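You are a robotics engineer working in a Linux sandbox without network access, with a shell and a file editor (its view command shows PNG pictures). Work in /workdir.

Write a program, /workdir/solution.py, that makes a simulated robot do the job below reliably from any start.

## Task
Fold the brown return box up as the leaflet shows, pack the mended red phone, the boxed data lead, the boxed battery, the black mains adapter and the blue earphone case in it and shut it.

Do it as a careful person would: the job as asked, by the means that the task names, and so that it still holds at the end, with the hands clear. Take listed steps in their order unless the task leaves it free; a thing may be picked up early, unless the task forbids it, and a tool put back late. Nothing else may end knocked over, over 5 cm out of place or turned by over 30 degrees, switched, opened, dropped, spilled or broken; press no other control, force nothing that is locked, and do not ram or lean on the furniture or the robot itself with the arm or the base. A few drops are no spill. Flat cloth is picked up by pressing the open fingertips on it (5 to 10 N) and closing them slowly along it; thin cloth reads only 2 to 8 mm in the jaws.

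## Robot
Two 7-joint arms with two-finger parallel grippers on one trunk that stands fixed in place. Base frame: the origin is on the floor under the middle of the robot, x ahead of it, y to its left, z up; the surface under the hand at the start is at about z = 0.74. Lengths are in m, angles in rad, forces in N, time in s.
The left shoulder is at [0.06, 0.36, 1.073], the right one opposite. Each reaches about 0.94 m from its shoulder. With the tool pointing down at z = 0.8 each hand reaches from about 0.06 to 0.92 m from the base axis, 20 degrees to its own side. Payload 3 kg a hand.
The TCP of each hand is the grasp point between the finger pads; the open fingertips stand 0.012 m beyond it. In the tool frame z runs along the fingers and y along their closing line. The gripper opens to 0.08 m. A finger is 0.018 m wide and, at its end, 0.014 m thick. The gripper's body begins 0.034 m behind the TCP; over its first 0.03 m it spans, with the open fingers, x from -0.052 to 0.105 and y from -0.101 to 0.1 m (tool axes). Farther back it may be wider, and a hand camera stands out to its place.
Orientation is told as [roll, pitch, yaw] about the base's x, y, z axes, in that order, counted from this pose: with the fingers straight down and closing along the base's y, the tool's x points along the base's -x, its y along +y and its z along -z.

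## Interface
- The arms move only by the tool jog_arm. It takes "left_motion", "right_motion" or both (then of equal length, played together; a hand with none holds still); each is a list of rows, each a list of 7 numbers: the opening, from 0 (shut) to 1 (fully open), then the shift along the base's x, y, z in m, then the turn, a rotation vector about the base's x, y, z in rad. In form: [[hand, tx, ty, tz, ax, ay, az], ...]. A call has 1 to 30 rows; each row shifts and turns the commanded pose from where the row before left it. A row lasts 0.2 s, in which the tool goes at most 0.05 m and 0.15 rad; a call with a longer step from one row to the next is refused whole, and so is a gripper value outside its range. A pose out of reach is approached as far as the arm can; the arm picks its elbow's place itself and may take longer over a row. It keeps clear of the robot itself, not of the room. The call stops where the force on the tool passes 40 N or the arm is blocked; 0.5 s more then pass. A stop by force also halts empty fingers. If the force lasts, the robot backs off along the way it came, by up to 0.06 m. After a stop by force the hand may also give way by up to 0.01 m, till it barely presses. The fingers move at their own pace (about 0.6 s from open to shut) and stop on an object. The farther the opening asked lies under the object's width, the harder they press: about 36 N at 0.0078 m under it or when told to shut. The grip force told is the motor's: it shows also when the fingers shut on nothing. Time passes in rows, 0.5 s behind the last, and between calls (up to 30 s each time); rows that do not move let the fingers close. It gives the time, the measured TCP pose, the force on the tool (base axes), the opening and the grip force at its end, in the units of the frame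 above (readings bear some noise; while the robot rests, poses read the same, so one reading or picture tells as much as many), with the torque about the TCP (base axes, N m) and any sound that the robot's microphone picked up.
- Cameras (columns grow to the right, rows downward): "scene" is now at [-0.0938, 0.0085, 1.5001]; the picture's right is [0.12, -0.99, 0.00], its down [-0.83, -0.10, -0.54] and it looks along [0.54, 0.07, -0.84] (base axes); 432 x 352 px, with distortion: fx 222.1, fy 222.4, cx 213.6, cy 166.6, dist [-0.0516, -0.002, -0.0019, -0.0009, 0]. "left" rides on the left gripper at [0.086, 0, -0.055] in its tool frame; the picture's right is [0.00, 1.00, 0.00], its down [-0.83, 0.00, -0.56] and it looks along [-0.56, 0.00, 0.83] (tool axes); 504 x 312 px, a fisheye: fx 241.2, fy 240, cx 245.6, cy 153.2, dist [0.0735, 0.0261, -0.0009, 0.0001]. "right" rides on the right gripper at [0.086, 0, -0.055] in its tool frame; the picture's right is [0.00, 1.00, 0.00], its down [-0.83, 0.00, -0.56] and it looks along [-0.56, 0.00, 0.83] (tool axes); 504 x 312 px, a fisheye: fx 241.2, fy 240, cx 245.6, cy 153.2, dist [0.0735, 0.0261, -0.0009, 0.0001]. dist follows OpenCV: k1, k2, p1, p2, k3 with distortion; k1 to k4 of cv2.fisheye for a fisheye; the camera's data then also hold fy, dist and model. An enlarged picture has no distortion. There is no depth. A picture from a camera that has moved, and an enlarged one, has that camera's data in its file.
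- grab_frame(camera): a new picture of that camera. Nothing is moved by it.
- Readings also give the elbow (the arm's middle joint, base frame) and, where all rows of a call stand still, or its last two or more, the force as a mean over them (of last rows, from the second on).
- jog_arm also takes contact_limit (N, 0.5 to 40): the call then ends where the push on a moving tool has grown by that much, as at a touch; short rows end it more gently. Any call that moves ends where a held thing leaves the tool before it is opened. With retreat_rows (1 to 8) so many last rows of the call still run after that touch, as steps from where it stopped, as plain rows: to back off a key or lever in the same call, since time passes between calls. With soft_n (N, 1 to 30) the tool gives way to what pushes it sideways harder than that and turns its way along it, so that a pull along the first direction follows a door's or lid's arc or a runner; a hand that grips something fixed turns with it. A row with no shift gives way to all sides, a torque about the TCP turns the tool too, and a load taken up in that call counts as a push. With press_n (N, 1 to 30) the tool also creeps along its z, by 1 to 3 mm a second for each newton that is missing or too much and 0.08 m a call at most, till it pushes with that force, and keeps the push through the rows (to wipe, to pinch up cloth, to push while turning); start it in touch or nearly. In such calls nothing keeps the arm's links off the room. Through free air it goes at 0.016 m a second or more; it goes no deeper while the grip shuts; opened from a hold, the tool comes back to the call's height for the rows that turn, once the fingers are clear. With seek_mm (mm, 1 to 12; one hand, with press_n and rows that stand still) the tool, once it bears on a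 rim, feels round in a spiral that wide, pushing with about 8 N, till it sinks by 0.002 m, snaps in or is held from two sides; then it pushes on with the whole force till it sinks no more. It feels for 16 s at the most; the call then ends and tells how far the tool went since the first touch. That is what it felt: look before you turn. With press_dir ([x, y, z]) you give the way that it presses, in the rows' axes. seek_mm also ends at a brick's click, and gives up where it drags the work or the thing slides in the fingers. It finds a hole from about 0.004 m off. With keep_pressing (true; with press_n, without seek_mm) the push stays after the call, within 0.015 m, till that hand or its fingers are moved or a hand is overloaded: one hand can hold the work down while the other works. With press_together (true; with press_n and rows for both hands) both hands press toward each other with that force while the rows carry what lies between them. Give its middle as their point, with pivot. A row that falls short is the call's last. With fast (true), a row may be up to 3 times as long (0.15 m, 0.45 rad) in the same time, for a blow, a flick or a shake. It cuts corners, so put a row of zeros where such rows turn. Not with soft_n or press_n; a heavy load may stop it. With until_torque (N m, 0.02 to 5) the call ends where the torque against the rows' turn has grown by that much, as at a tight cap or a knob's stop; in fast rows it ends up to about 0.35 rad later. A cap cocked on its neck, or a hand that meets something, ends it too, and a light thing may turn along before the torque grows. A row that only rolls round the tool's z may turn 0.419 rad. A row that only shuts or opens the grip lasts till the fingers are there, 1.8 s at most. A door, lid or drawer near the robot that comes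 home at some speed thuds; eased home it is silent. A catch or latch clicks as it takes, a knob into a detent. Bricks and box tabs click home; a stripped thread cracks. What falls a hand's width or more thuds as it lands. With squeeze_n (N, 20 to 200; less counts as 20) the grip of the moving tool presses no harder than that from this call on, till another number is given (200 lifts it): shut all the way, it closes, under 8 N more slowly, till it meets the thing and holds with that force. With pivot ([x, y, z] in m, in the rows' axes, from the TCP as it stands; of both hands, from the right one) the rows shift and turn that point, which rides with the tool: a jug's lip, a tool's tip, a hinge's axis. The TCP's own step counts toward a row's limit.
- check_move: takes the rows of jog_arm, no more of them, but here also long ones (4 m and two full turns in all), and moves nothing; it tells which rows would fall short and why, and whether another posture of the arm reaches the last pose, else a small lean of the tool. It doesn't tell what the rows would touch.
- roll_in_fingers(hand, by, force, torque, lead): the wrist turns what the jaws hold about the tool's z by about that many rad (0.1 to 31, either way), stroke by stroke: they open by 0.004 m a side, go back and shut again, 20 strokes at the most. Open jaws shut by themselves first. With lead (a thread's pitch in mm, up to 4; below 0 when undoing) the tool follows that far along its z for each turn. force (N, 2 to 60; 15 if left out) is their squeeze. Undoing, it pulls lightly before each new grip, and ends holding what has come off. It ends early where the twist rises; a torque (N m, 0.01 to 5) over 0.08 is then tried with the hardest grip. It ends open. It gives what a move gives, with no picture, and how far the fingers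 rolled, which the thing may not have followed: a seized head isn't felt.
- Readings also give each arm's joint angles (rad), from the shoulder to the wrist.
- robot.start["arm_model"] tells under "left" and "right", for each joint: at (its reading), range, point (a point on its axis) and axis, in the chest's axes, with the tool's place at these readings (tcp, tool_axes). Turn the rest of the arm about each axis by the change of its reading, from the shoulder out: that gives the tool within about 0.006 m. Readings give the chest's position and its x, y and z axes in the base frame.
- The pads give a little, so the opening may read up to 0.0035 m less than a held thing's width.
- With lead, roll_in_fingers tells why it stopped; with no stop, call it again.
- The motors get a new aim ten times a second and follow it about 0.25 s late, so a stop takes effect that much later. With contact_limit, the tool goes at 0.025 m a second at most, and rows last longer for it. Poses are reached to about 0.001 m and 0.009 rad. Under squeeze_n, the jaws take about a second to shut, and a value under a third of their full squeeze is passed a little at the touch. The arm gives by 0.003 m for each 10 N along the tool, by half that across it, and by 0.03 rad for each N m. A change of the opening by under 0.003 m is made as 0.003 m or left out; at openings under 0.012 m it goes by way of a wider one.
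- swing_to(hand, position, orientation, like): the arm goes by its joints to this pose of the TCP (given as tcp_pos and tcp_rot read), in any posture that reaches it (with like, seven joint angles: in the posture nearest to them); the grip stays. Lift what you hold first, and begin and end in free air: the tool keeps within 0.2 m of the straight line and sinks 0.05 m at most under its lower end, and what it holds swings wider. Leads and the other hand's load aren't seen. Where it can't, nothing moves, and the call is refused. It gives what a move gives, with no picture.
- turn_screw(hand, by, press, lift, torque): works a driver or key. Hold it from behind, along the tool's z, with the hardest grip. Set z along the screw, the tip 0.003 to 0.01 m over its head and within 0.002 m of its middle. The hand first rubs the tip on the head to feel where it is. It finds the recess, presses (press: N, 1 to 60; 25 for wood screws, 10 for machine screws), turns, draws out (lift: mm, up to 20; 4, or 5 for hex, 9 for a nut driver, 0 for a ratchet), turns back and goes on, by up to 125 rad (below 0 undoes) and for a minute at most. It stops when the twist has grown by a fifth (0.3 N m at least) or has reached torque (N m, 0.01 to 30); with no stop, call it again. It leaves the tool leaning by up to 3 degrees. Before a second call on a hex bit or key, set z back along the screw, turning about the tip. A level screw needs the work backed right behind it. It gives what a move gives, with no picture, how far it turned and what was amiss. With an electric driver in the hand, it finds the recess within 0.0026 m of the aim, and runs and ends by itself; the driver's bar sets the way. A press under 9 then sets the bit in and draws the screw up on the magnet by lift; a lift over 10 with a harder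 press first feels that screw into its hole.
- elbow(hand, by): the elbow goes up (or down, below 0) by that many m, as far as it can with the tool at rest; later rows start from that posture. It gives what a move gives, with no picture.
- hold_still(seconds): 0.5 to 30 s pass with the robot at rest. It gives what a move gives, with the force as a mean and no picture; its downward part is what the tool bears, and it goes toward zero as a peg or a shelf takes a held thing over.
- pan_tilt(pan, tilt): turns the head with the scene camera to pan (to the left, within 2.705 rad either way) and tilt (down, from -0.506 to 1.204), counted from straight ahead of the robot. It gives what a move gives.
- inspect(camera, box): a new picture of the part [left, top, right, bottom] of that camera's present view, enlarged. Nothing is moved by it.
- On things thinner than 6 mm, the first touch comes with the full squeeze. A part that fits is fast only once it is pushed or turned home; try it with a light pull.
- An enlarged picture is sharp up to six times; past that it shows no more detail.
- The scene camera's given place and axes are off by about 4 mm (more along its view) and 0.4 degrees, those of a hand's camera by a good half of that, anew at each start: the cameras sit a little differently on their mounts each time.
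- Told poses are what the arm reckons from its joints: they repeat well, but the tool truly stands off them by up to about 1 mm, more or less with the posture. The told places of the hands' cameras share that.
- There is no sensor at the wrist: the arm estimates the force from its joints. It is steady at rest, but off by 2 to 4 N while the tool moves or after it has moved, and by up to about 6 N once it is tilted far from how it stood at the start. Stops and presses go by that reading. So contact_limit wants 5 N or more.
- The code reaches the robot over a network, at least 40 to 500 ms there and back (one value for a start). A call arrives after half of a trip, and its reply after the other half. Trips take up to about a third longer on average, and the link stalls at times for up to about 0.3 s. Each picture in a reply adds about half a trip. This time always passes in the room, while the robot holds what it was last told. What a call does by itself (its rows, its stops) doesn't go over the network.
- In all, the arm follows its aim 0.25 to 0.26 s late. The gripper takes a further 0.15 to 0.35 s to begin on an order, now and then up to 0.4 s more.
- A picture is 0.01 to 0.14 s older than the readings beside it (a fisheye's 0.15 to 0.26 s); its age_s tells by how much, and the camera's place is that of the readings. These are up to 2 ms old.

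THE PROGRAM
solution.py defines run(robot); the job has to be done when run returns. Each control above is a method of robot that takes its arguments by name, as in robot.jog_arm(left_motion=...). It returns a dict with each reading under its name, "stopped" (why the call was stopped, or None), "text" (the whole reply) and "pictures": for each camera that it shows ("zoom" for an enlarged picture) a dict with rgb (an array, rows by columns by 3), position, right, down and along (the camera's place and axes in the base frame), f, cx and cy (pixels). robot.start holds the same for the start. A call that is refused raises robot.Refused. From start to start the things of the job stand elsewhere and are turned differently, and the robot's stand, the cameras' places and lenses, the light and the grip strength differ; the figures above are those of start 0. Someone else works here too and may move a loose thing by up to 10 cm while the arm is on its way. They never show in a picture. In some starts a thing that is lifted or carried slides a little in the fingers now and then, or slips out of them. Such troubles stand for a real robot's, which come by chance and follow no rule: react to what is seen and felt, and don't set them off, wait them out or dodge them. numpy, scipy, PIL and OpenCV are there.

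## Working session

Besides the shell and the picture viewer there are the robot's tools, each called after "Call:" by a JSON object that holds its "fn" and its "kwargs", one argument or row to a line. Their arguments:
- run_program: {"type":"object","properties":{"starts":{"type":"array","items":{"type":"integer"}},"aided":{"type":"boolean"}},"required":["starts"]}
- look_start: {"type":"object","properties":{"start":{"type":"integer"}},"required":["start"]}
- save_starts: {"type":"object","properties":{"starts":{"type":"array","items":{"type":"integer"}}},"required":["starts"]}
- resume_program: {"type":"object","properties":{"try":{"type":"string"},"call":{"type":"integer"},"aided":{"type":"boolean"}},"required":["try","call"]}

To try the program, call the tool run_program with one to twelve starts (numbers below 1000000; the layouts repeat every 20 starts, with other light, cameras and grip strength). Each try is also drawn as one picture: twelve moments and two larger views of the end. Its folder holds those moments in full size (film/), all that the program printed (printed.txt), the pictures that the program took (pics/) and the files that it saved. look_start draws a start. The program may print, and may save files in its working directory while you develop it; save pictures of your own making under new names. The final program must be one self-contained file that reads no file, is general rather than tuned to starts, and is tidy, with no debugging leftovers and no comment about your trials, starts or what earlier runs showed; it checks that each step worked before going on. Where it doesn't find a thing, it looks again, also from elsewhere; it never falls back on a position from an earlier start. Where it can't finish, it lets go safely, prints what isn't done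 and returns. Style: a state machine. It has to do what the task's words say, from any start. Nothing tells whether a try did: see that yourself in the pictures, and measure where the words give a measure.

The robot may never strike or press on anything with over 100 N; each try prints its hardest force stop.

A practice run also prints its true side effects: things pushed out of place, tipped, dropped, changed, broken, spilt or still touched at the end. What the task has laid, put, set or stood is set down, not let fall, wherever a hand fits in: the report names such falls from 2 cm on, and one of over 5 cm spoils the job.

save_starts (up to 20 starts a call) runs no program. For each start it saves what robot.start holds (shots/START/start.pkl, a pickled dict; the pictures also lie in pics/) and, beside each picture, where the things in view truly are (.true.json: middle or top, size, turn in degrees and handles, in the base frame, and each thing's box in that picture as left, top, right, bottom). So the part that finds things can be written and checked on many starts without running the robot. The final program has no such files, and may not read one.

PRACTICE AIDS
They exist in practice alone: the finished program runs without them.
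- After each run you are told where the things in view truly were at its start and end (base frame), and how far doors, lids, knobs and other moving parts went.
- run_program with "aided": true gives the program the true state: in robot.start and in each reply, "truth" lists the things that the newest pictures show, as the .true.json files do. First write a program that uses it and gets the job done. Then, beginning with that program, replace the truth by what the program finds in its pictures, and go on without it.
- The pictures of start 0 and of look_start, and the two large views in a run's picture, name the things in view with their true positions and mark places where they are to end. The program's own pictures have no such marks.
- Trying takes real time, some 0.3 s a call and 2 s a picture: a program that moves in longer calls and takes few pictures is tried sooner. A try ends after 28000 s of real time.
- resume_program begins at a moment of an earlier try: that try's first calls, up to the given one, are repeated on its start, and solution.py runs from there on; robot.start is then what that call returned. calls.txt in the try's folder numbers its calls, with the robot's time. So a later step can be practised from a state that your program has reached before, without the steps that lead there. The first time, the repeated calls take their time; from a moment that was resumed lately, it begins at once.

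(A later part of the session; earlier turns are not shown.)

View /workdir/v/s0.png

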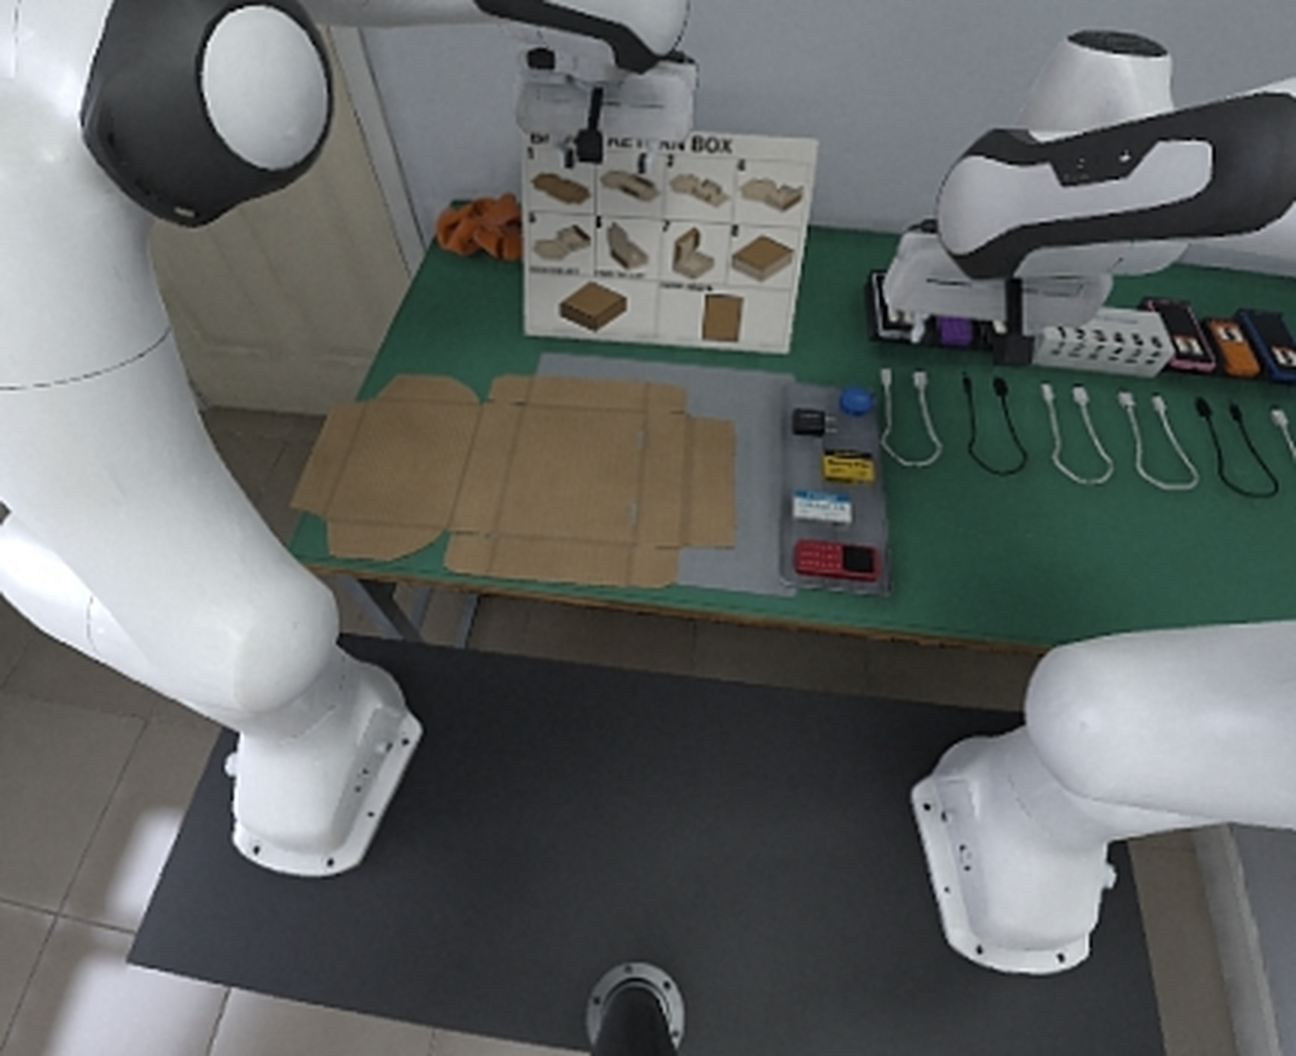

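View /workdir/v/scenes0.png

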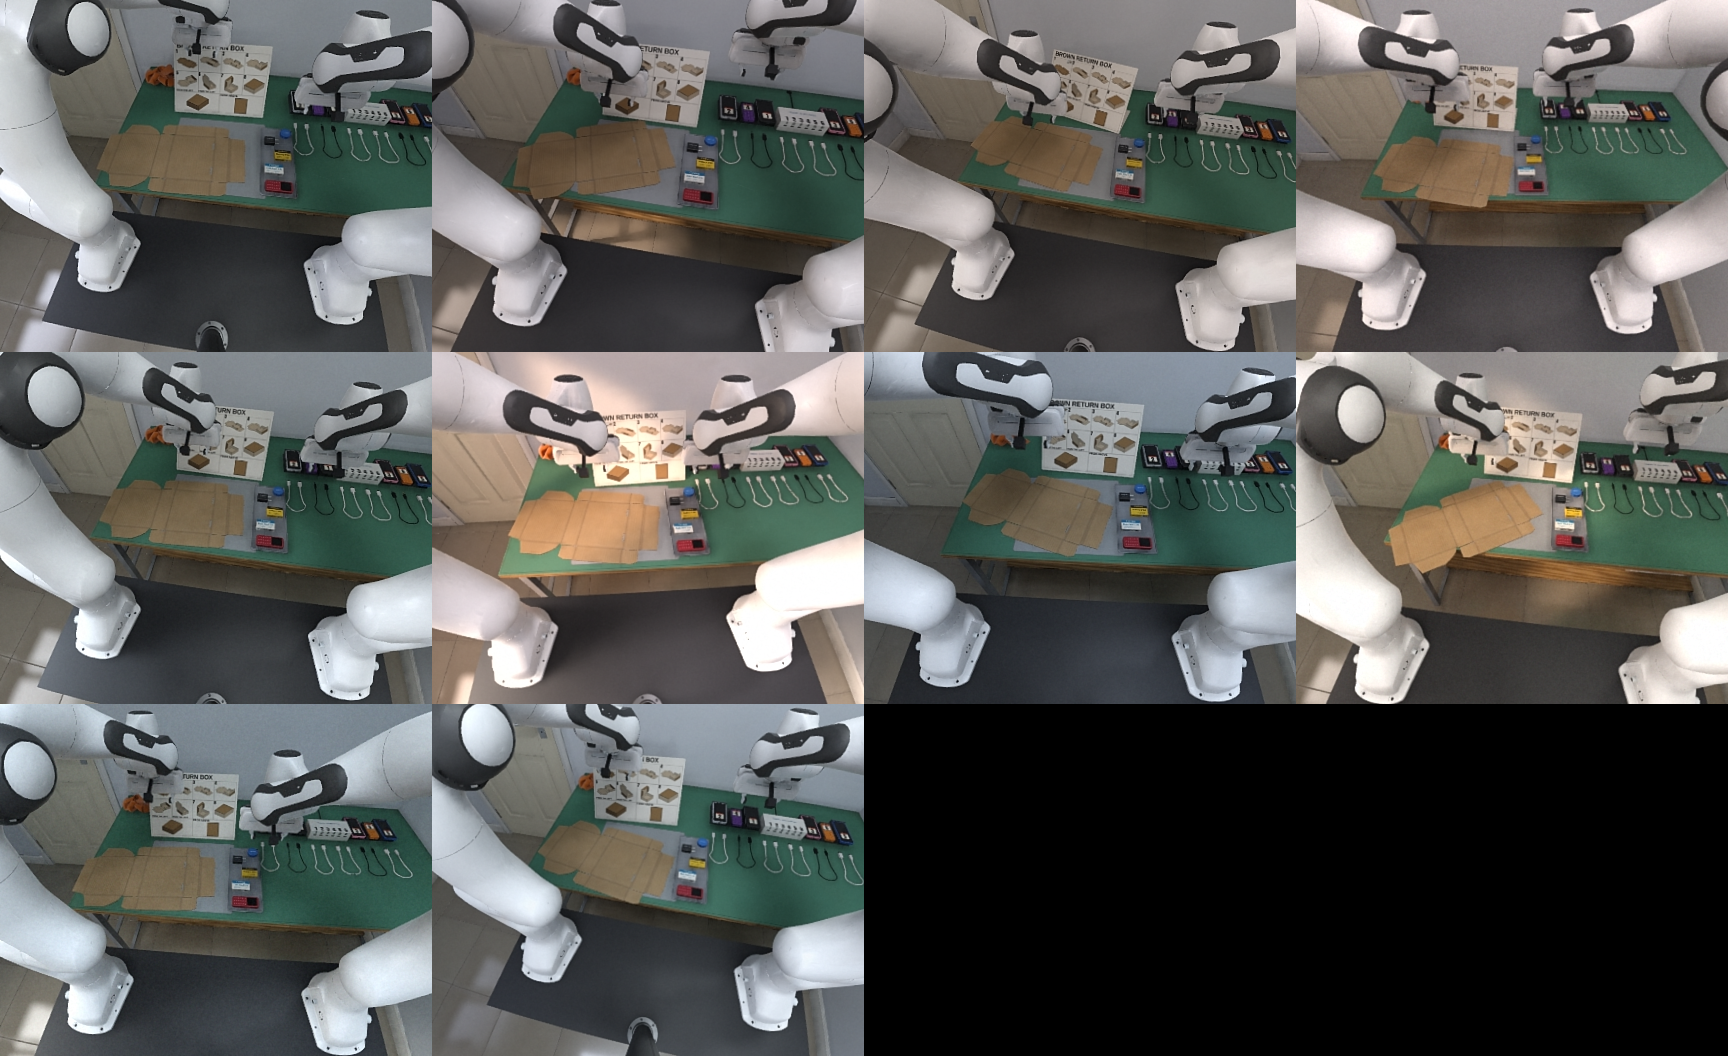

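View /workdir/v/scenes1.png

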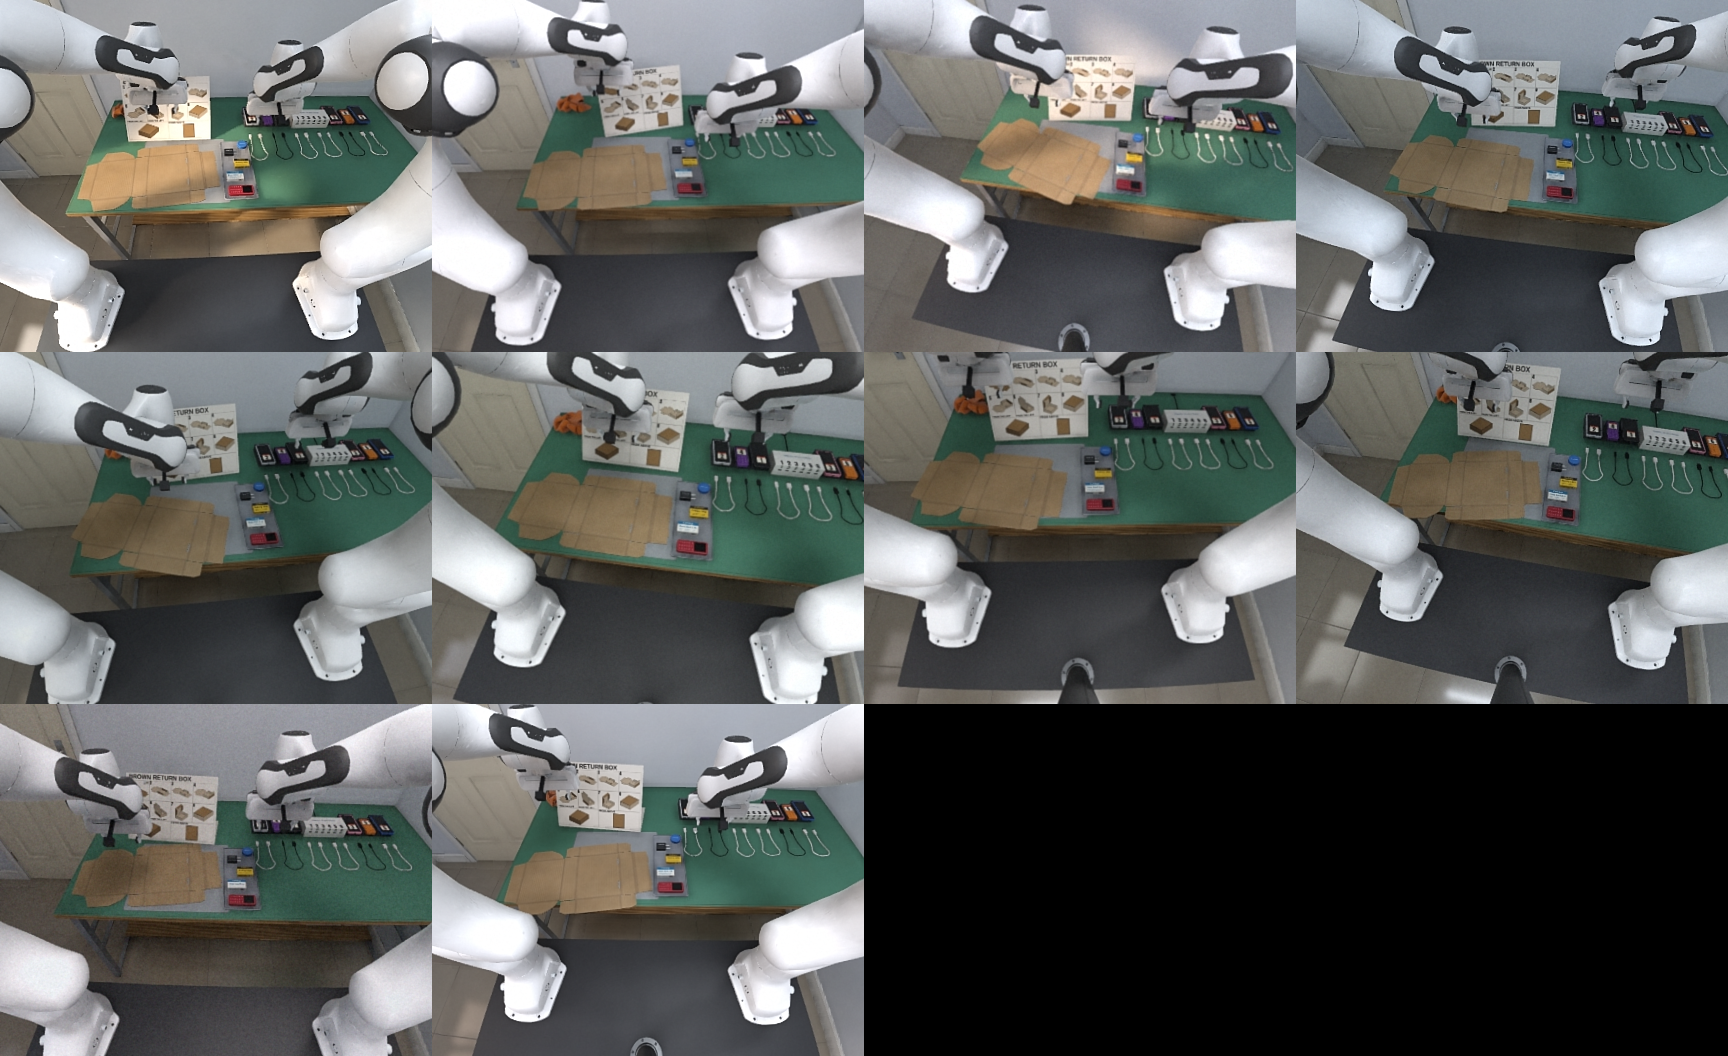

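```bash
cd /workdir; python3 - <<'E'
import json,pickle
names=set()
for i in range(20):
    T={}
    for c in ['scene','left','right']:
        for t in json.load(open(f'shots/{i}/pics/000_{c}.true.json'))['things']:
            T[t['name']]=t
    names|=set(T)
    s=pickle.load(open(f'shots/{i}/start.pkl','rb'))
    def f(n): 
        t=T.get(n); return (t['centre'],t['yaw']) if t else None
    print(i,'box',f('brown return box'),T['brown return box']['size'],'tray',f('grey goods tray'),'leaf',f('box leaflet'))
    print('     ',[f(n) for n in ['mended red phone','boxed data lead','boxed battery','black mains adapter','blue earphone case']])
    print('     ',s['left_tcp_pos'],s['right_tcp_pos'],s['chest position'],s['head pan, tilt'],s['pictures']['scene']['position'],s['pictures']['scene']['f'])
print(names)
E
```

```text
0 box ([0.434, 0.16, 0.741], 3.0) [0.223, 0.183, 0.003] tray ([0.461, -0.192, 0.744], -90.0) leaf ([0.789, 0.08, 0.873], -89.0)
      [([0.329, -0.192, 0.752], -90.0), ([0.404, -0.174, 0.752], -90.0), ([0.478, -0.212, 0.752], -90.0), ([0.549, -0.168, 0.754], -90.0), ([0.599, -0.23, 0.753], -90.0)]
      [0.6783, 0.1418, 1.0492] [0.4661, -0.2706, 1.0125] [0.0, -0.0, 1.0729] [0.12, 0.995] [-0.0938  0.0085  1.5001] 222.1
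1 box ([0.523, 0.237, 0.741], 20.0) [0.223, 0.183, 0.003] tray None leaf None
      [([0.376, -0.093, 0.752], -90.0), ([0.451, -0.075, 0.752], -90.0), ([0.525, -0.113, 0.752], -90.0), ([0.596, -0.069, 0.754], -90.0), ([0.646, -0.131, 0.753], -90.0)]
      [0.535, 0.2163, 0.991] [0.63, -0.2077, 1.0782] [0.0, -0.0, 1.0731] [0.176, 0.92] [-0.09    0.0133  1.5055] 251.4
2 box ([0.523, 0.264, 0.741], -9.0) [0.223, 0.183, 0.003] tray ([0.508, -0.093, 0.744], -90.0) leaf None
      [([0.376, -0.093, 0.752], -90.0), ([0.451, -0.075, 0.752], -90.0), ([0.525, -0.113, 0.752], -90.0), ([0.596, -0.069, 0.754], -90.0), ([0.646, -0.131, 0.753], -90.0)]
      [0.4737, 0.2649, 0.9868] [0.5366, -0.2159, 1.0232] [0.0, -0.0001, 1.073] [0.185, 0.932] [-0.0908  0.0137  1.5047] 219.1
3 box ([0.499, 0.213, 0.741], -8.0) [0.223, 0.183, 0.003] tray ([0.538, -0.088, 0.744], -89.0) leaf None
      [([0.406, -0.09, 0.752], -89.0), ([0.481, -0.071, 0.752], -89.0), ([0.555, -0.108, 0.752], -89.0), ([0.626, -0.063, 0.754], -89.0), ([0.677, -0.124, 0.753], -89.0)]
      [0.5228, 0.2302, 1.0533] [0.5623, -0.1742, 1.0495] [0.0, 0.0002, 1.0729] [0.012, 0.911] [-8.8300e-02  8.0000e-04  1.5062e+00] 219.7
4 box ([0.491, 0.185, 0.741], 3.0) [0.223, 0.183, 0.003] tray ([0.508, -0.143, 0.744], -90.0) leaf ([0.819, 0.099, 0.873], -92.0)
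      [([0.376, -0.143, 0.752], -90.0), ([0.451, -0.125, 0.752], -90.0), ([0.525, -0.163, 0.752], -90.0), ([0.596, -0.119, 0.754], -90.0), ([0.646, -0.181, 0.753], -90.0)]
      [0.5863, 0.1833, 0.98] [0.5545, -0.2925, 0.9782] [0.0, -0.0001, 1.073] [0.15, 0.935] [-0.0906  0.0111  1.5044] 226.5
5 box ([0.454, 0.137, 0.741], -8.0) [0.223, 0.183, 0.003] tray ([0.458, -0.193, 0.744], -90.0) leaf None
      [([0.326, -0.193, 0.752], -90.0), ([0.401, -0.175, 0.752], -90.0), ([0.475, -0.213, 0.752], -90.0), ([0.546, -0.169, 0.754], -90.0), ([0.596, -0.231, 0.753], -90.0)]
      [0.4989, 0.1475, 0.9952] [0.4683, -0.2457, 0.9971] [0.0001, -0.0, 1.0732] [-0.054, 0.934] [-0.0897 -0.0041  1.5045] 229.0
6 box ([0.516, 0.126, 0.741], -18.0) [0.223, 0.183, 0.003] tray ([0.508, -0.193, 0.744], -90.0) leaf None
      [([0.376, -0.193, 0.752], -90.0), ([0.451, -0.175, 0.752], -90.0), ([0.525, -0.213, 0.752], -90.0), ([0.596, -0.169, 0.754], -90.0), ([0.646, -0.231, 0.753], -90.0)]
      [0.4972, 0.1684, 1.0733] [0.5053, -0.3749, 1.0075] [0.0001, -0.0001, 1.0731] [0.054, 0.927] [-0.0893  0.004   1.5051] 241.4
7 box ([0.582, 0.201, 0.741], 33.0) [0.223, 0.183, 0.003] tray None leaf None
      [([0.476, -0.143, 0.752], -90.0), ([0.551, -0.125, 0.752], -90.0), ([0.625, -0.163, 0.752], -90.0), ([0.696, -0.119, 0.754], -90.0), ([0.746, -0.181, 0.753], -90.0)]
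      [0.6292, 0.2071, 0.9771] [0.6011, -0.3417, 1.0813] [-0.0001, 0.0003, 1.0731] [0.124, 0.85] [-0.0857  0.0097  1.5109] 246.9
8 box ([0.492, 0.256, 0.741], 4.0) [0.223, 0.183, 0.003] tray ([0.508, -0.093, 0.744], -90.0) leaf ([0.83, 0.165, 0.873], -89.0)
      [([0.376, -0.093, 0.752], -90.0), ([0.451, -0.075, 0.752], -90.0), ([0.525, -0.113, 0.752], -90.0), ([0.596, -0.069, 0.754], -90.0), ([0.646, -0.131, 0.753], -90.0)]
      [0.6255, 0.2579, 1.0321] [0.5072, -0.144, 0.9831] [-0.0, 0.0, 1.0731] [0.084, 0.895] [-0.0878  0.0063  1.5074] 221.0
9 box ([0.426, 0.219, 0.741], -9.0) [0.223, 0.183, 0.003] tray None leaf ([0.774, 0.215, 0.873], -86.0)
      [([0.326, -0.093, 0.752], -90.0), ([0.401, -0.075, 0.752], -90.0), ([0.475, -0.113, 0.752], -90.0), ([0.546, -0.069, 0.754], -90.0), ([0.596, -0.131, 0.753], -90.0)]
      [0.5953, 0.2572, 1.0432] [0.572, -0.2626, 1.0315] [0.0001, -0.0002, 1.0731] [0.19, 0.991] [-0.0944  0.0133  1.5004] 211.6
10 box ([0.543, 0.169, 0.741], 6.0) [0.223, 0.183, 0.003] tray ([0.558, -0.143, 0.744], -90.0) leaf None
      [([0.426, -0.143, 0.752], -90.0), ([0.501, -0.125, 0.752], -90.0), ([0.575, -0.163, 0.752], -90.0), ([0.646, -0.119, 0.754], -90.0), ([0.696, -0.181, 0.753], -90.0)]
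      [0.5944, 0.1562, 1.0353] [0.5882, -0.2578, 0.9854] [-0.0001, 0.0001, 1.0728] [-0.038, 0.859] [-0.0855 -0.003   1.5102] 220.1
11 box ([0.518, 0.129, 0.741], 5.0) [0.223, 0.183, 0.003] tray ([0.558, -0.193, 0.744], -90.0) leaf None
      [([0.426, -0.193, 0.752], -90.0), ([0.501, -0.175, 0.752], -90.0), ([0.575, -0.213, 0.752], -90.0), ([0.646, -0.169, 0.754], -90.0), ([0.696, -0.231, 0.753], -90.0)]
      [0.6353, 0.1323, 1.0703] [0.4734, -0.2727, 0.9912] [-0.0002, 0.0, 1.0728] [-0.014, 0.869] [-8.6000e-02 -1.1000e-03  1.5094e+00] 219.6
12 box ([0.453, 0.174, 0.741], -17.0) [0.223, 0.183, 0.003] tray ([0.501, -0.144, 0.744], -90.0) leaf None
      [([0.369, -0.143, 0.752], -90.0), ([0.444, -0.125, 0.752], -90.0), ([0.518, -0.164, 0.752], -90.0), ([0.589, -0.12, 0.754], -90.0), ([0.639, -0.182, 0.753], -90.0)]
      [0.4918, 0.2072, 1.0273] [0.4601, -0.2381, 1.0274] [-0.0002, 0.0001, 1.0731] [0.148, 0.956] [-0.0918  0.0108  1.5028] 212.5
13 box ([0.446, 0.193, 0.741], -4.0) [0.223, 0.183, 0.003] tray None leaf None
      [([0.376, -0.143, 0.752], -90.0), ([0.451, -0.125, 0.752], -90.0), ([0.525, -0.163, 0.752], -90.0), ([0.596, -0.119, 0.754], -90.0), ([0.646, -0.181, 0.753], -90.0)]
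      [0.4761, 0.2015, 1.0001] [0.6131, -0.3371, 1.0162] [-0.0001, 0.0001, 1.073] [0.127, 0.918] [-0.0893  0.0096  1.5058] 220.2
14 box ([0.45, 0.109, 0.741], -15.0) [0.223, 0.183, 0.003] tray None leaf None
      [([0.376, -0.243, 0.752], -90.0), ([0.451, -0.225, 0.752], -90.0), ([0.525, -0.263, 0.752], -90.0), ([0.596, -0.219, 0.754], -90.0), ([0.646, -0.281, 0.753], -90.0)]
      [0.4783, 0.0804, 0.982] [0.5651, -0.4064, 1.0283] [0.0001, 0.0, 1.073] [-0.099, 0.915] [-0.0889 -0.0076  1.506 ] 237.0
15 box ([0.443, 0.209, 0.741], -1.0) [0.223, 0.183, 0.003] tray None leaf ([0.789, 0.18, 0.873], -93.0)
      [([0.326, -0.093, 0.752], -90.0), ([0.401, -0.075, 0.752], -90.0), ([0.475, -0.113, 0.752], -90.0), ([0.546, -0.069, 0.754], -90.0), ([0.596, -0.131, 0.753], -90.0)]
      [0.5366, 0.1756, 1.0079] [0.5241, -0.1916, 1.0555] [0.0, 0.0, 1.073] [0.141, 0.963] [-0.0921  0.0102  1.5024] 251.4
16 box ([0.466, 0.262, 0.741], -8.0) [0.223, 0.183, 0.003] tray ([0.508, -0.093, 0.744], -90.0) leaf ([0.835, 0.154, 0.873], -87.0)
      [([0.376, -0.093, 0.752], -90.0), ([0.451, -0.075, 0.752], -90.0), ([0.525, -0.113, 0.752], -90.0), ([0.596, -0.069, 0.754], -90.0), ([0.646, -0.131, 0.753], -90.0)]
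      [0.5773, 0.2733, 1.0655] [0.5253, -0.1197, 1.0642] [-0.0001, 0.0001, 1.0731] [-0.01, 1.056] [-9.7400e-02 -8.0000e-04  1.4959e+00] 236.6
17 box ([0.463, 0.216, 0.741], 12.0) [0.223, 0.183, 0.003] tray None leaf ([0.805, 0.198, 0.873], -89.0)
      [([0.364, -0.091, 0.752], -90.0), ([0.439, -0.073, 0.752], -90.0), ([0.514, -0.11, 0.752], -90.0), ([0.584, -0.066, 0.754], -90.0), ([0.635, -0.127, 0.753], -90.0)]
      [0.538, 0.2269, 1.0328] [0.5982, -0.2646, 1.0608] [0.0002, 0.0001, 1.0729] [0.178, 1.065] [-0.0989  0.0117  1.4954] 235.5
18 box ([0.627, 0.213, 0.741], 7.0) [0.223, 0.183, 0.003] tray ([0.608, -0.093, 0.744], -90.0) leaf None
      [([0.476, -0.093, 0.752], -90.0), ([0.551, -0.075, 0.752], -90.0), ([0.625, -0.113, 0.752], -90.0), ([0.696, -0.069, 0.754], -90.0), ([0.746, -0.131, 0.753], -90.0)]
      [0.5334, 0.3108, 0.9946] [0.5722, -0.183, 1.0274] [0.0002, 0.0001, 1.0729] [0.028, 0.82] [-0.0836  0.0021  1.5133] 249.0
19 box ([0.444, 0.211, 0.741], 7.0) [0.223, 0.183, 0.003] tray ([0.508, -0.093, 0.744], -90.0) leaf None
      [([0.376, -0.093, 0.752], -90.0), ([0.451, -0.075, 0.752], -90.0), ([0.525, -0.113, 0.752], -90.0), ([0.596, -0.069, 0.754], -90.0), ([0.646, -0.131, 0.753], -90.0)]
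      [0.5793, 0.337, 1.0361] [0.5089, -0.23, 0.982] [-0.0, 0.0002, 1.073] [0.017, 0.935] [-8.9800e-02  1.3000e-03  1.5044e+00] 219.7
{'brown return box inside', 'box leaflet', 'brown return box left back ear', 'brown return box left front ear', 'blue earphone case', 'white charging lead', 'wide plug', 'boxed battery', 'brown return box right side', 'brown return box front wall', 'black charging lead', 'brown return box right back ear', 'brown return box back wall', 'brown return box left side', 'brown return box lid', 'brown return box inner wall', 'mended red phone', 'brown return box left lid wing', 'small flat plug', 'boxed data lead', 'grey goods tray', 'round pin plug', 'brown return box right lid wing', 'brown return box wall top', 'brown return box', 'black mains adapter', 'brown return box right front ear'}
```

```bash
cd /workdir; cat > solution.py <<'E'
import numpy as np, pickle
def go(robot, r, hand, p, op=1.0):
    cur=np.array(r[hand+'_tcp_pos']); d=np.array(p)-cur
    n=int(np.ceil(np.linalg.norm(d)/0.045))
    return robot.jog_arm(**{hand+'_motion':[[op,*(d/n),0,0,0]]*n})
def run(robot):
    r=robot.start
    print(dir(robot))
    r=go(robot,r,'left',[0.45,0.55,1.15])
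    print(r['text']); print(r.keys(), r['pictures'].keys())
    print(r.get('truth'))
    r=go(robot,r,'right',[0.45,-0.45,1.15])
    for b in ([170,40,280,125],[172,50,226,95],[220,50,274,95],[172,80,226,120],[220,80,274,120],[90,115,300,205],[90,115,170,200],[160,115,250,200]):
        z=robot.inspect(camera='scene',box=b)
        print({k:(v if k!='rgb' else v.shape) for k,v in z['pictures']['zoom'].items()})
    print(z['text'])
    r=go(robot,r,'left',[0.42,0.15,1.0])
    z=robot.grab_frame(camera='left')
    r=go(robot,r,'left',[0.42,0.4,1.0])
    z=robot.grab_frame(camera='left')
    print(z['text'])
E
```

```text
(no output)
```

Call:
{"fn": "run_program", "kwargs": {
  "starts": [0],
  "aided": true
}}

```text
start 0: the program ran to its end; ended at 14 s after 14 calls; force stops 0; side effects: none; picture: runs/002_start0/film.png
truly, at the start (base frame, m): brown return box middle [0.434, 0.16, 0.741], turned 3.0 degrees; mended red phone middle [0.329, -0.192, 0.752], turned -90.0 degrees; brown return box inside top [0.434, 0.162, 0.743], turned 3.0 degrees; boxed data lead middle [0.404, -0.174, 0.752], turned -90.0 degrees; boxed battery middle [0.478, -0.212, 0.752], turned -90.0 degrees; black mains adapter middle [0.549, -0.168, 0.754], turned -90.0 degrees; blue earphone case middle [0.599, -0.23, 0.753], turned -90.0 degrees; box leaflet middle [0.789, 0.08, 0.873], turned -89.0 degrees; grey goods tray middle [0.461, -0.192, 0.744], turned -90.0 degrees; white charging lead middle [0.567, -0.31, 0.742]; brown return box right side middle [0.576, 0.167, 0.741], turned to 0.0 degrees (shut 90.0, open 0.0); black charging lead middle [0.567, -0.434, 0.742]; brown return box right front ear middle [0.581, 0.049, 0.741], turned to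 -0.0 degrees (shut 90.0, open 0.0); small flat plug middle [0.666, -0.284, 0.744], turned -90.0 degrees; wide plug middle [0.667, -0.336, 0.744], turned -90.0 degrees; brown return box right back ear middle [0.57, 0.284, 0.741], turned to 0.0 degrees (shut 90.0, open 0.0)
truly, at the end (base frame, m): brown return box middle [0.434, 0.16, 0.741], turned 3.0 degrees; mended red phone middle [0.329, -0.192, 0.752], turned -90.0 degrees; brown return box inside top [0.434, 0.162, 0.743], turned 3.0 degrees; boxed data lead middle [0.404, -0.174, 0.752], turned -90.0 degrees; boxed battery middle [0.478, -0.212, 0.752], turned -90.0 degrees; black mains adapter middle [0.549, -0.168, 0.754], turned -90.0 degrees; blue earphone case middle [0.599, -0.23, 0.753], turned -90.0 degrees; brown return box lid middle [0.423, 0.399, 0.741], turned to 0.0 degrees (shut 90.0, open 0.0); brown return box lid flap middle [0.418, 0.511, 0.741], turned to -0.0 degrees (shut 90.0, open 0.0); brown return box back wall middle [0.428, 0.282, 0.741], turned to -0.0 degrees (shut 90.0, open 0.0); brown return box left lid wing middle [0.292, 0.397, 0.741], turned to 0.0 degrees (shut 90.0, open 0.0); brown return box right lid wing middle [0.554, 0.409, 0.741], turned to 0.0 degrees (shut 90.0, open 0.0); brown return box left back ear middle [0.287, 0.271, 0.741], turned to 0.0 degrees (shut 90.0, open 0.0); brown return box right back ear middle [0.57, 0.284, 0.741], turned to 0.0 degrees (shut 90.0, open 0.0); brown return box left side middle [0.292, 0.153, 0.741], turned to 0.0 degrees (shut 90.0, open 0.0); brown return box right side middle [0.576, 0.167, 0.741], turned to 0.0 degrees (shut 90.0, open 0.0)
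truly, parts that move: brown return box right side turns from 90 (shut) to 0 (open) degrees: 0 at the start, 0 to 0 on the way, 0 at the end; brown return box right front ear turns from 90 (shut) to 0 (open) degrees: -0 at the start, -0 to -0 on the way, -0 at the end; brown return box right back ear turns from 90 (shut) to 0 (open) degrees: 0 at the start, 0 to 0 on the way, 0 at the end; brown return box inner wall turns from 90 (shut) to 0 (open) degrees: -0 at the start, -0 to -0 on the way, -0 at the end; brown return box wall top turns from 90 (shut) to 0 (open) degrees: -0 at the start, -0 to -0 on the way, -0 at the end; brown return box lid flap turns from 90 (shut) to 0 (open) degrees: -0 at the start, -0 to -0 on the way, -0 at the end; brown return box lid turns from 90 (shut) to 0 (open) degrees: 0 at the start, 0 to 0 on the way, 0 at the end; brown return box right lid wing turns from 90 (shut) to 0 (open) degrees: 0 at the start, 0 to 0 on the way, 0 at the end
'tilt': 90, 'foot_top_z': [0.74, 0.749]}, {'name': 'brown return box wall top', 'centre': [0.441, 0.004, 0.741], 'moves': 'turns', 'axis': [-1.0, -0.05, 0.0], 'pivot': [0.441, 0.008, 0.741], 'now': -0.0, 'shut_open': [90.0, 0.0]}, {'name': 'wide plug', 'centre': [0.667, -0.46, 0.744], 'size': [0.016, 0.009, 0.044], 'yaw': -90.0, 'tilt': 90, 'foot_top_z': [0.74, 0.749]}]
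{'position': array([-0.0938,  0.0085,  1.5001]), 'right': array([ 0.1196, -0.9928,  0.    ]), 'down': array([-0.8327, -0.1004, -0.5445]), 'along': array([ 0.5406,  0.0651, -0.8387]), 'f': 855.0, 'cx': 170.4, 'cy': 502.8, 'age_s': 0.039, 'rgb': (349, 432, 3)}
{'position': array([-0.0938,  0.0085,  1.5001]), 'right': array([ 0.1197, -0.9928,  0.    ]), 'down': array([-0.8327, -0.1004, -0.5446]), 'along': array([ 0.5406,  0.0652, -0.8387]), 'f': 1677.6, 'cx': 327.3, 'cy': 891.2, 'age_s': 0.033, 'rgb': (349, 432, 3)}
{'position': array([-0.0938,  0.0085,  1.5001]), 'right': array([ 0.1197, -0.9928,  0.    ]), 'down': array([-0.8327, -0.1004, -0.5446]), 'along': array([ 0.5406,  0.0652, -0.8387]), 'f': 1667.0, 'cx': -39.3, 'cy': 887.8, 'age_s': 0.03, 'rgb': (349, 432, 3)}
{'position': array([-0.0938,  0.0085,  1.5001]), 'right': array([ 0.1197, -0.9928,  0.    ]), 'down': array([-0.8327, -0.1004, -0.5446]), 'along': array([ 0.5406,  0.0652, -0.8387]), 'f': 1763.9, 'cx': 332.2, 'cy': 705.5, 'age_s': 0.028, 'rgb': (349, 432, 3)}
{'position': array([-0.0938,  0.0085,  1.5001]), 'right': array([ 0.1197, -0.9928,  0.    ]), 'down': array([-0.8327, -0.1004, -0.5446]), 'along': array([ 0.5406,  0.0652, -0.8387]), 'f': 1751.3, 'cx': -50.4, 'cy': 702.5, 'age_s': 0.025, 'rgb': (349, 432, 3)}
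{'position': array([-0.0938,  0.0085,  1.5001]), 'right': array([ 0.1197, -0.9928,  0.    ]), 'down': array([-0.8327, -0.1004, -0.5446]), 'along': array([ 0.5406,  0.0652, -0.8387]), 'f': 449.9, 'cx': 254.8, 'cy': 187.9, 'age_s': 0.033, 'rgb': (349, 432, 3)}
{'position': array([-0.0938,  0.0085,  1.5001]), 'right': array([ 0.1197, -0.9928,  0.    ]), 'down': array([-0.8327, -0.1004, -0.5446]), 'along': array([ 0.5406,  0.0652, -0.8387]), 'f': 897.8, 'cx': 558.2, 'cy': 211.4, 'age_s': 0.044, 'rgb': (349, 432, 3)}
{'position': array([-0.0938,  0.0085,  1.5001]), 'right': array([ 0.1197, -0.9928,  0.    ]), 'down': array([-0.8327, -0.1004, -0.5446]), 'along': array([ 0.5406,  0.0652, -0.8387]), 'f': 910.1, 'cx': 251.2, 'cy': 211.9, 'age_s': 0.051, 'rgb': (349, 432, 3)}
4.10 times; it has an f, cx and cy of its own
taken
```

```bash
cd /workdir; ls -R runs/002_start0; cut -c1-1500 runs/002_start0/printed.txt | head -40; cat runs/002_start0/calls.txt | cut -c1-200
```

```text
runs/002_start0:
calls.txt
film
film.png
pics
printed.txt
solution.py

runs/002_start0/film:
00_0s.png
01_0s.png
02_6s.png
03_6s.png
04_6s.png
05_6s.png
06_11s.png
07_11s.png
08_11s.png
09_11s.png
10_14s.png
11_14s.png

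runs/002_start0/pics:
000_left.json
000_left.png
000_right.json
000_right.png
000_scene.json
000_scene.png
004_zoom.json
004_zoom.png
005_zoom.json
005_zoom.png
006_zoom.json
006_zoom.png
007_zoom.json
007_zoom.png
008_zoom.json
008_zoom.png
009_zoom.json
009_zoom.png
010_zoom.json
010_zoom.png
011_zoom.json
011_zoom.png
014_left.json
014_left.png
016_left.json
016_left.png
['Refused', '__class__', '__delattr__', '__dict__', '__dir__', '__doc__', '__eq__', '__firstlineno__', '__format__', '__ge__', '__getattr__', '__getattribute__', '__getstate__', '__gt__', '__hash__', '__init__', '__init_subclass__', '__le__', '__lt__', '__module__', '__ne__', '__new__', '__reduce__', '__reduce_ex__', '__repr__', '__setattr__', '__sizeof__', '__static_attributes__', '__str__', '__subclasshook__', '__weakref__', '_answer', '_n', 'start']
clock: 3.6
left_tcp_pos: [0.4504, 0.5488, 1.1502]
left_tcp_rot: [0.0, 0.0, 0.002]
left_force: [-1.3, -0.7, 0.3]
left_ft_torque: [0.04, -0.05, -0.09]
left_width: 0.08
left_grasp_force: 0.1
left_joint angles: [-0.141, -0.41, -0.267, 2.274, -0.11, 1.267, -0.353]
left_elbow: [0.0041, 0.374, 1.395]
right_tcp_pos: [0.4661, -0.2706, 1.0125]
right_tcp_rot: [-0.002, 0.0, 0.002]
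right_force: [-0.8, 0.8, -0.6]
right_ft_torque: [-0.06, -0.09, 0.02]
right_width: 0.08
right_grasp_force: 0.1
right_joint angles: [0.108, -0.323, 0.108, 2.578, 0.042, 0.885, 0.183]
right_elbow: [0.0371, -0.354, 1.399]
left joints allow a turn about the tool's z of: [4.189, -2.618]
chest position: [0.0, -0.0, 1.0729]
chest axes: [[1.0, 0.0001, 0.0], [-0.0001, 1.0, 0.0], [0.0, 0.0, 1.0]]
head pan, tilt: [0.12, 0.995]
dict_keys(['stopped', 'text', 'clock', 'left_tcp_pos', 'left_tcp_rot', 'left_force', 'left_ft_torque', 'left_width', 'left_grasp_force', 'left_joint angles', 'left_elbow', 'right_tcp_pos', 'right_tcp_rot', 'right_force', 'right_ft_torque', 'right_width', 'right_grasp_force', 'right_joint angles', 'right_elbow', "left joints allow a turn about the tool's z of", 'chest position', 'chest axes', 'head pan, tilt', 'truth', 'pictures']) dict_keys([])
[{'name': 'brown return box', 'centre': [0.434, 0.16, 0.741], 'size': [0.223, 0.183, 0.003], 'yaw': 3.0, 'tilt': 0, 'foot_top_z': [0.74, 0.743]}, {'name': 'mended red phone', 'centre': [0.329, -0.192, 0.752], 'size': [0.102, 0.043, 0.016], 'yaw': -90.0, 'tilt': 0, 'foot_top_z': [0.744, 0.76]}, {'name': 'brown return box inside', 'top': [0.434, 0.162, 0.743], 'size': [0.196, 0.146], 'yaw': 3.0}, {'name': 'boxed data lead', 'centre': [0.404, -0.174, 0.752], 'size': [0.072, 0.042, 0.017], 'yaw': -90.0, 'tilt': 0, 'foot_top_z': [0.744, 0.761]}, {'name': 'boxed battery', 'centre': [0.478, -0.212, 0.752], 'size': [0.066, 0.046, 0.016], 'yaw': -90.0, 'tilt': 0, 'foot_top_z': [0.744, 0.76]}, {'name': 'black mains adapter', 'centre': [0.549, -0.168, 0.754], 'size': [0.06, 0.036, 0.02], 'yaw': -90.0, 'tilt': 0, 'foot_top_z': [0.744, 0.764]}, {'name': 'blue earphone case', 'centre': [0.599, -0.23, 0.753], 'size': [0.048, 0.048, 0.018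], 'yaw': -90.0, 'tilt': 0, 'foot_top_z': [0.744, 0.762]}, {'name': 'grey goods tray', 'centre': [0.461, -0.192, 0.744], 'size': [0.14, 0.34, 0.009], 'yaw': -90.0, 'tilt': 0, 'foot_top_z': [0.74, 0.749]}, {'name': 'white charging lead', 'centre': [0.567, -0.31, 0.742], 'corners': [[0.511, -0.287, 0.742], [0.514, -0.337, 0.742], [0.647, -0.336, 0.744], [0.647, -0.284, 0.744]], 'top_z': 0.744}, {'name': 'black charging lead', 'centre': [0.567, -0.434, 0.742], 'corners': [[0.512, -0.411, 0.742], [0.514, -0.461, 0.742], [0.647, -0.46, 0.744], [0.647, -0.408, 0.7
{'position': array([-0.0938,  0.0085,  1.5001]), 'right': array([ 0.1196, -0.9928,  0.    ]), 'down': array([-0.8327, -0.1004, -0.5445]), 'along': array([ 0.5406,  0.0651, -0.8387]), 'f': 855.0, 'cx': 170.4, 'cy': 502.8, 'age_s': 0.039, 'rgb': (349, 432, 3)}
{'position': array([-0.0938,  0.0085,  1.5001]), 'right': array([ 0.1197, -0.9928,  0.    ]), 'down': array([-0.8327, -0.1004, -0.5446]), 'along': array([ 0.5406,  0.0652, -0.8387]), 'f': 1677.6, 'cx': 327.3, 'cy': 891.2, 'age_s': 0.033, 'rgb': (349, 432, 3)}
{'position': array([-0.0938,  0.0085,  1.5001]), 'right': array([ 0.1197, -0.9928,  0.    ]), 'down': array([-0.8327, -0.1004, -0.5446]), 'along': array([ 0.5406,  0.0652, -0.8387]), 'f': 1667.0, 'cx': -39.3, 'cy': 887.8, 'age_s': 0.03, 'rgb': (349, 432, 3)}
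{'position': array([-0.0938,  0.0085,  1.5001]), 'right': array([ 0.1197, -0.9928,  0.    ]), 'down': array([-0.8327, -0.1004, -0.5446]), 'along': array([ 0.5406,  0.0652, -0.8387]), 'f': 1763.9, 'cx': 332.2, 'cy': 705.5, 'age_s': 0.028, 'rgb': (349, 432, 3)}
{'position': array([-0.0938,  0.0085,  1.5001]), 'right': array([ 0.1197, -0.9928,  0.    ]), 'down': array([-0.8327, -0.1004, -0.5446]), 'along': array([ 0.5406,  0.0652, -0.8387]), 'f': 1751.3, 'cx': -50.4, 'cy': 702.5, 'age_s': 0.025, 'rgb': (349, 432, 3)}
{'position': array([-0.0938,  0.0085,  1.5001]), 'right': array([ 0.1197, -0.9928,  0.    ]), 'down': array([-0.8327, -0.1004, -0.5446]), 'along': array([ 0.5406,  0.0652, -0.8387]), 'f': 449.9, 'cx': 254.8, 'cy': 187.9, 'age_s': 0.033, 'rgb': (349, 432, 3)}
{'position': array([-0.0938,  0.0085,  1.5001]), 'right': array([ 0.1197, -0.9928,  0.    ]), 'down': array([-0.8327, -0.1004, -0.5446]), 'along': array([ 0.5406,  0.0652, -0.8387]), 'f': 897.8, 'cx': 558.2, 'cy': 211.4, 'age_s': 0.044, 'rgb': (349, 432, 3)}
{'position': array([-0.0938,  0.0085,  1.5001]), 'right': array([ 0.1197, -0.9928,  0.    ]), 'down': array([-0.8327, -0.1004, -0.5446]), 'along': array([ 0.5406,  0.0652, -0.8387]), 'f': 910.1, 'cx': 251.2, 'cy': 211.9, 'age_s': 0.051, 'rgb': (349, 432, 3)}
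4.10 times; it has an f, cx and cy of its own
taken
1 3.6 s jog_arm
2 5.6 s jog_arm
3 5.7 s inspect
4 6.0 s inspect
5 6.2 s inspect
6 6.5 s inspect
7 6.7 s inspect
8 7.0 s inspect
9 7.2 s inspect
10 7.5 s inspect
11 10.9 s jog_arm
12 11.1 s grab_frame
13 13.8 s jog_arm
14 13.9 s grab_frame
```

View /workdir/runs/002_start0/film.png

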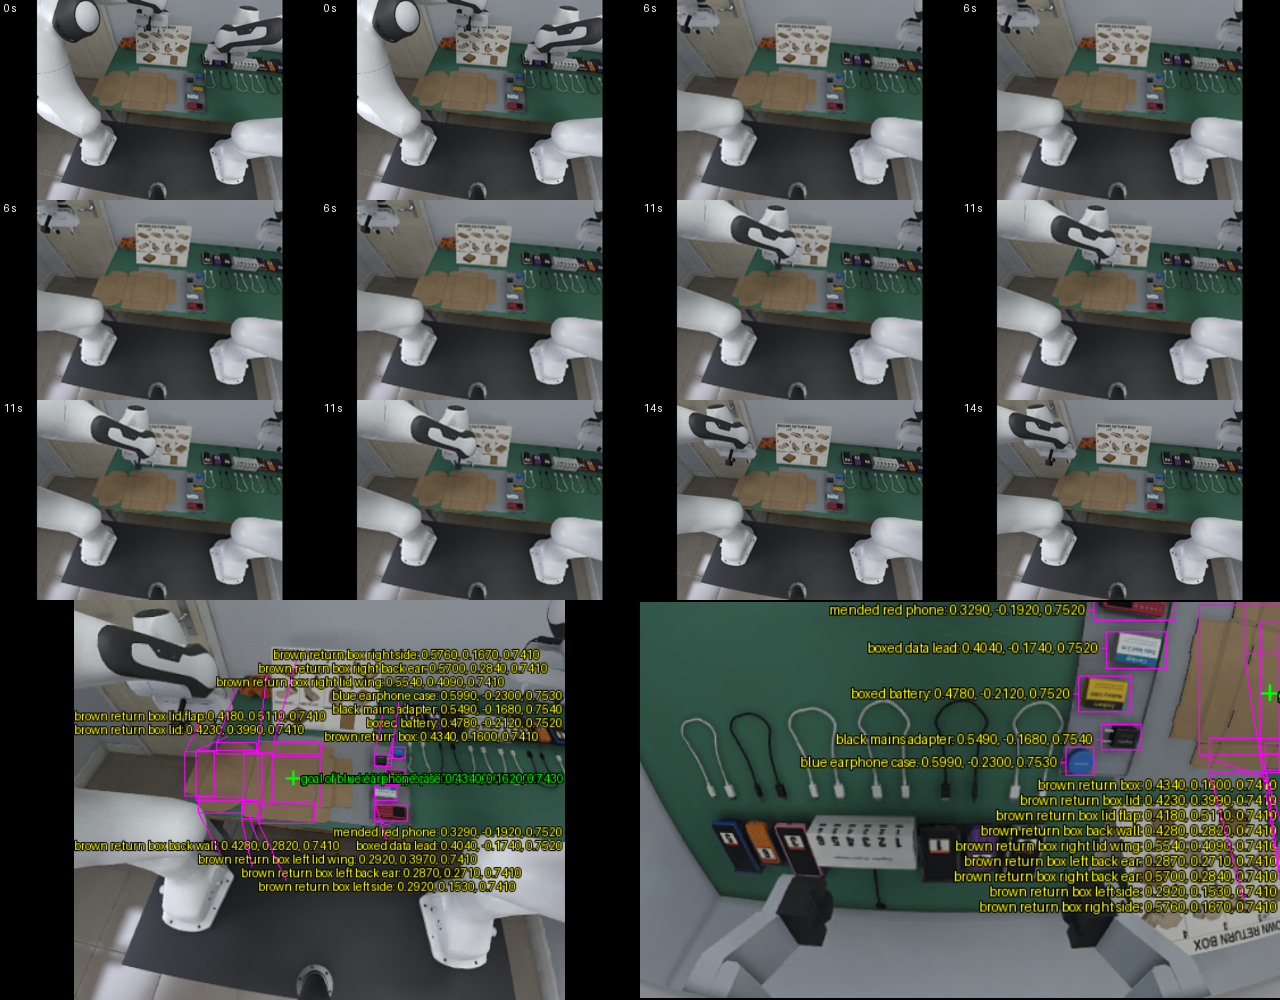

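```bash
cd /workdir; python3 - <<'E'
from PIL import Image
d='runs/002_start0/pics/'
ims=[Image.open(d+f'{i:03d}_zoom.png').resize((864,698),Image.LANCZOS) for i in (5,6,7,8)]
M=Image.new('RGB',(864*2,698*2))
for j,im in enumerate(ims): M.paste(im,((j%2)*864,(j//2)*698))
M.save('v/leaf.png')
ims=[Image.open(d+f).resize((864,698),Image.LANCZOS) for f in ('010_zoom.png','011_zoom.png')]+[Image.open(d+f).resize((864,535),Image.LANCZOS) for f in ('016_left.png','014_left.png')]
M=Image.new('RGB',(864*2,698+535))
for j,im in enumerate(ims): M.paste(im,((j%2)*864,(j//2)*698))
M.save('v/blank.png')
E
```

```text
(no output)
```

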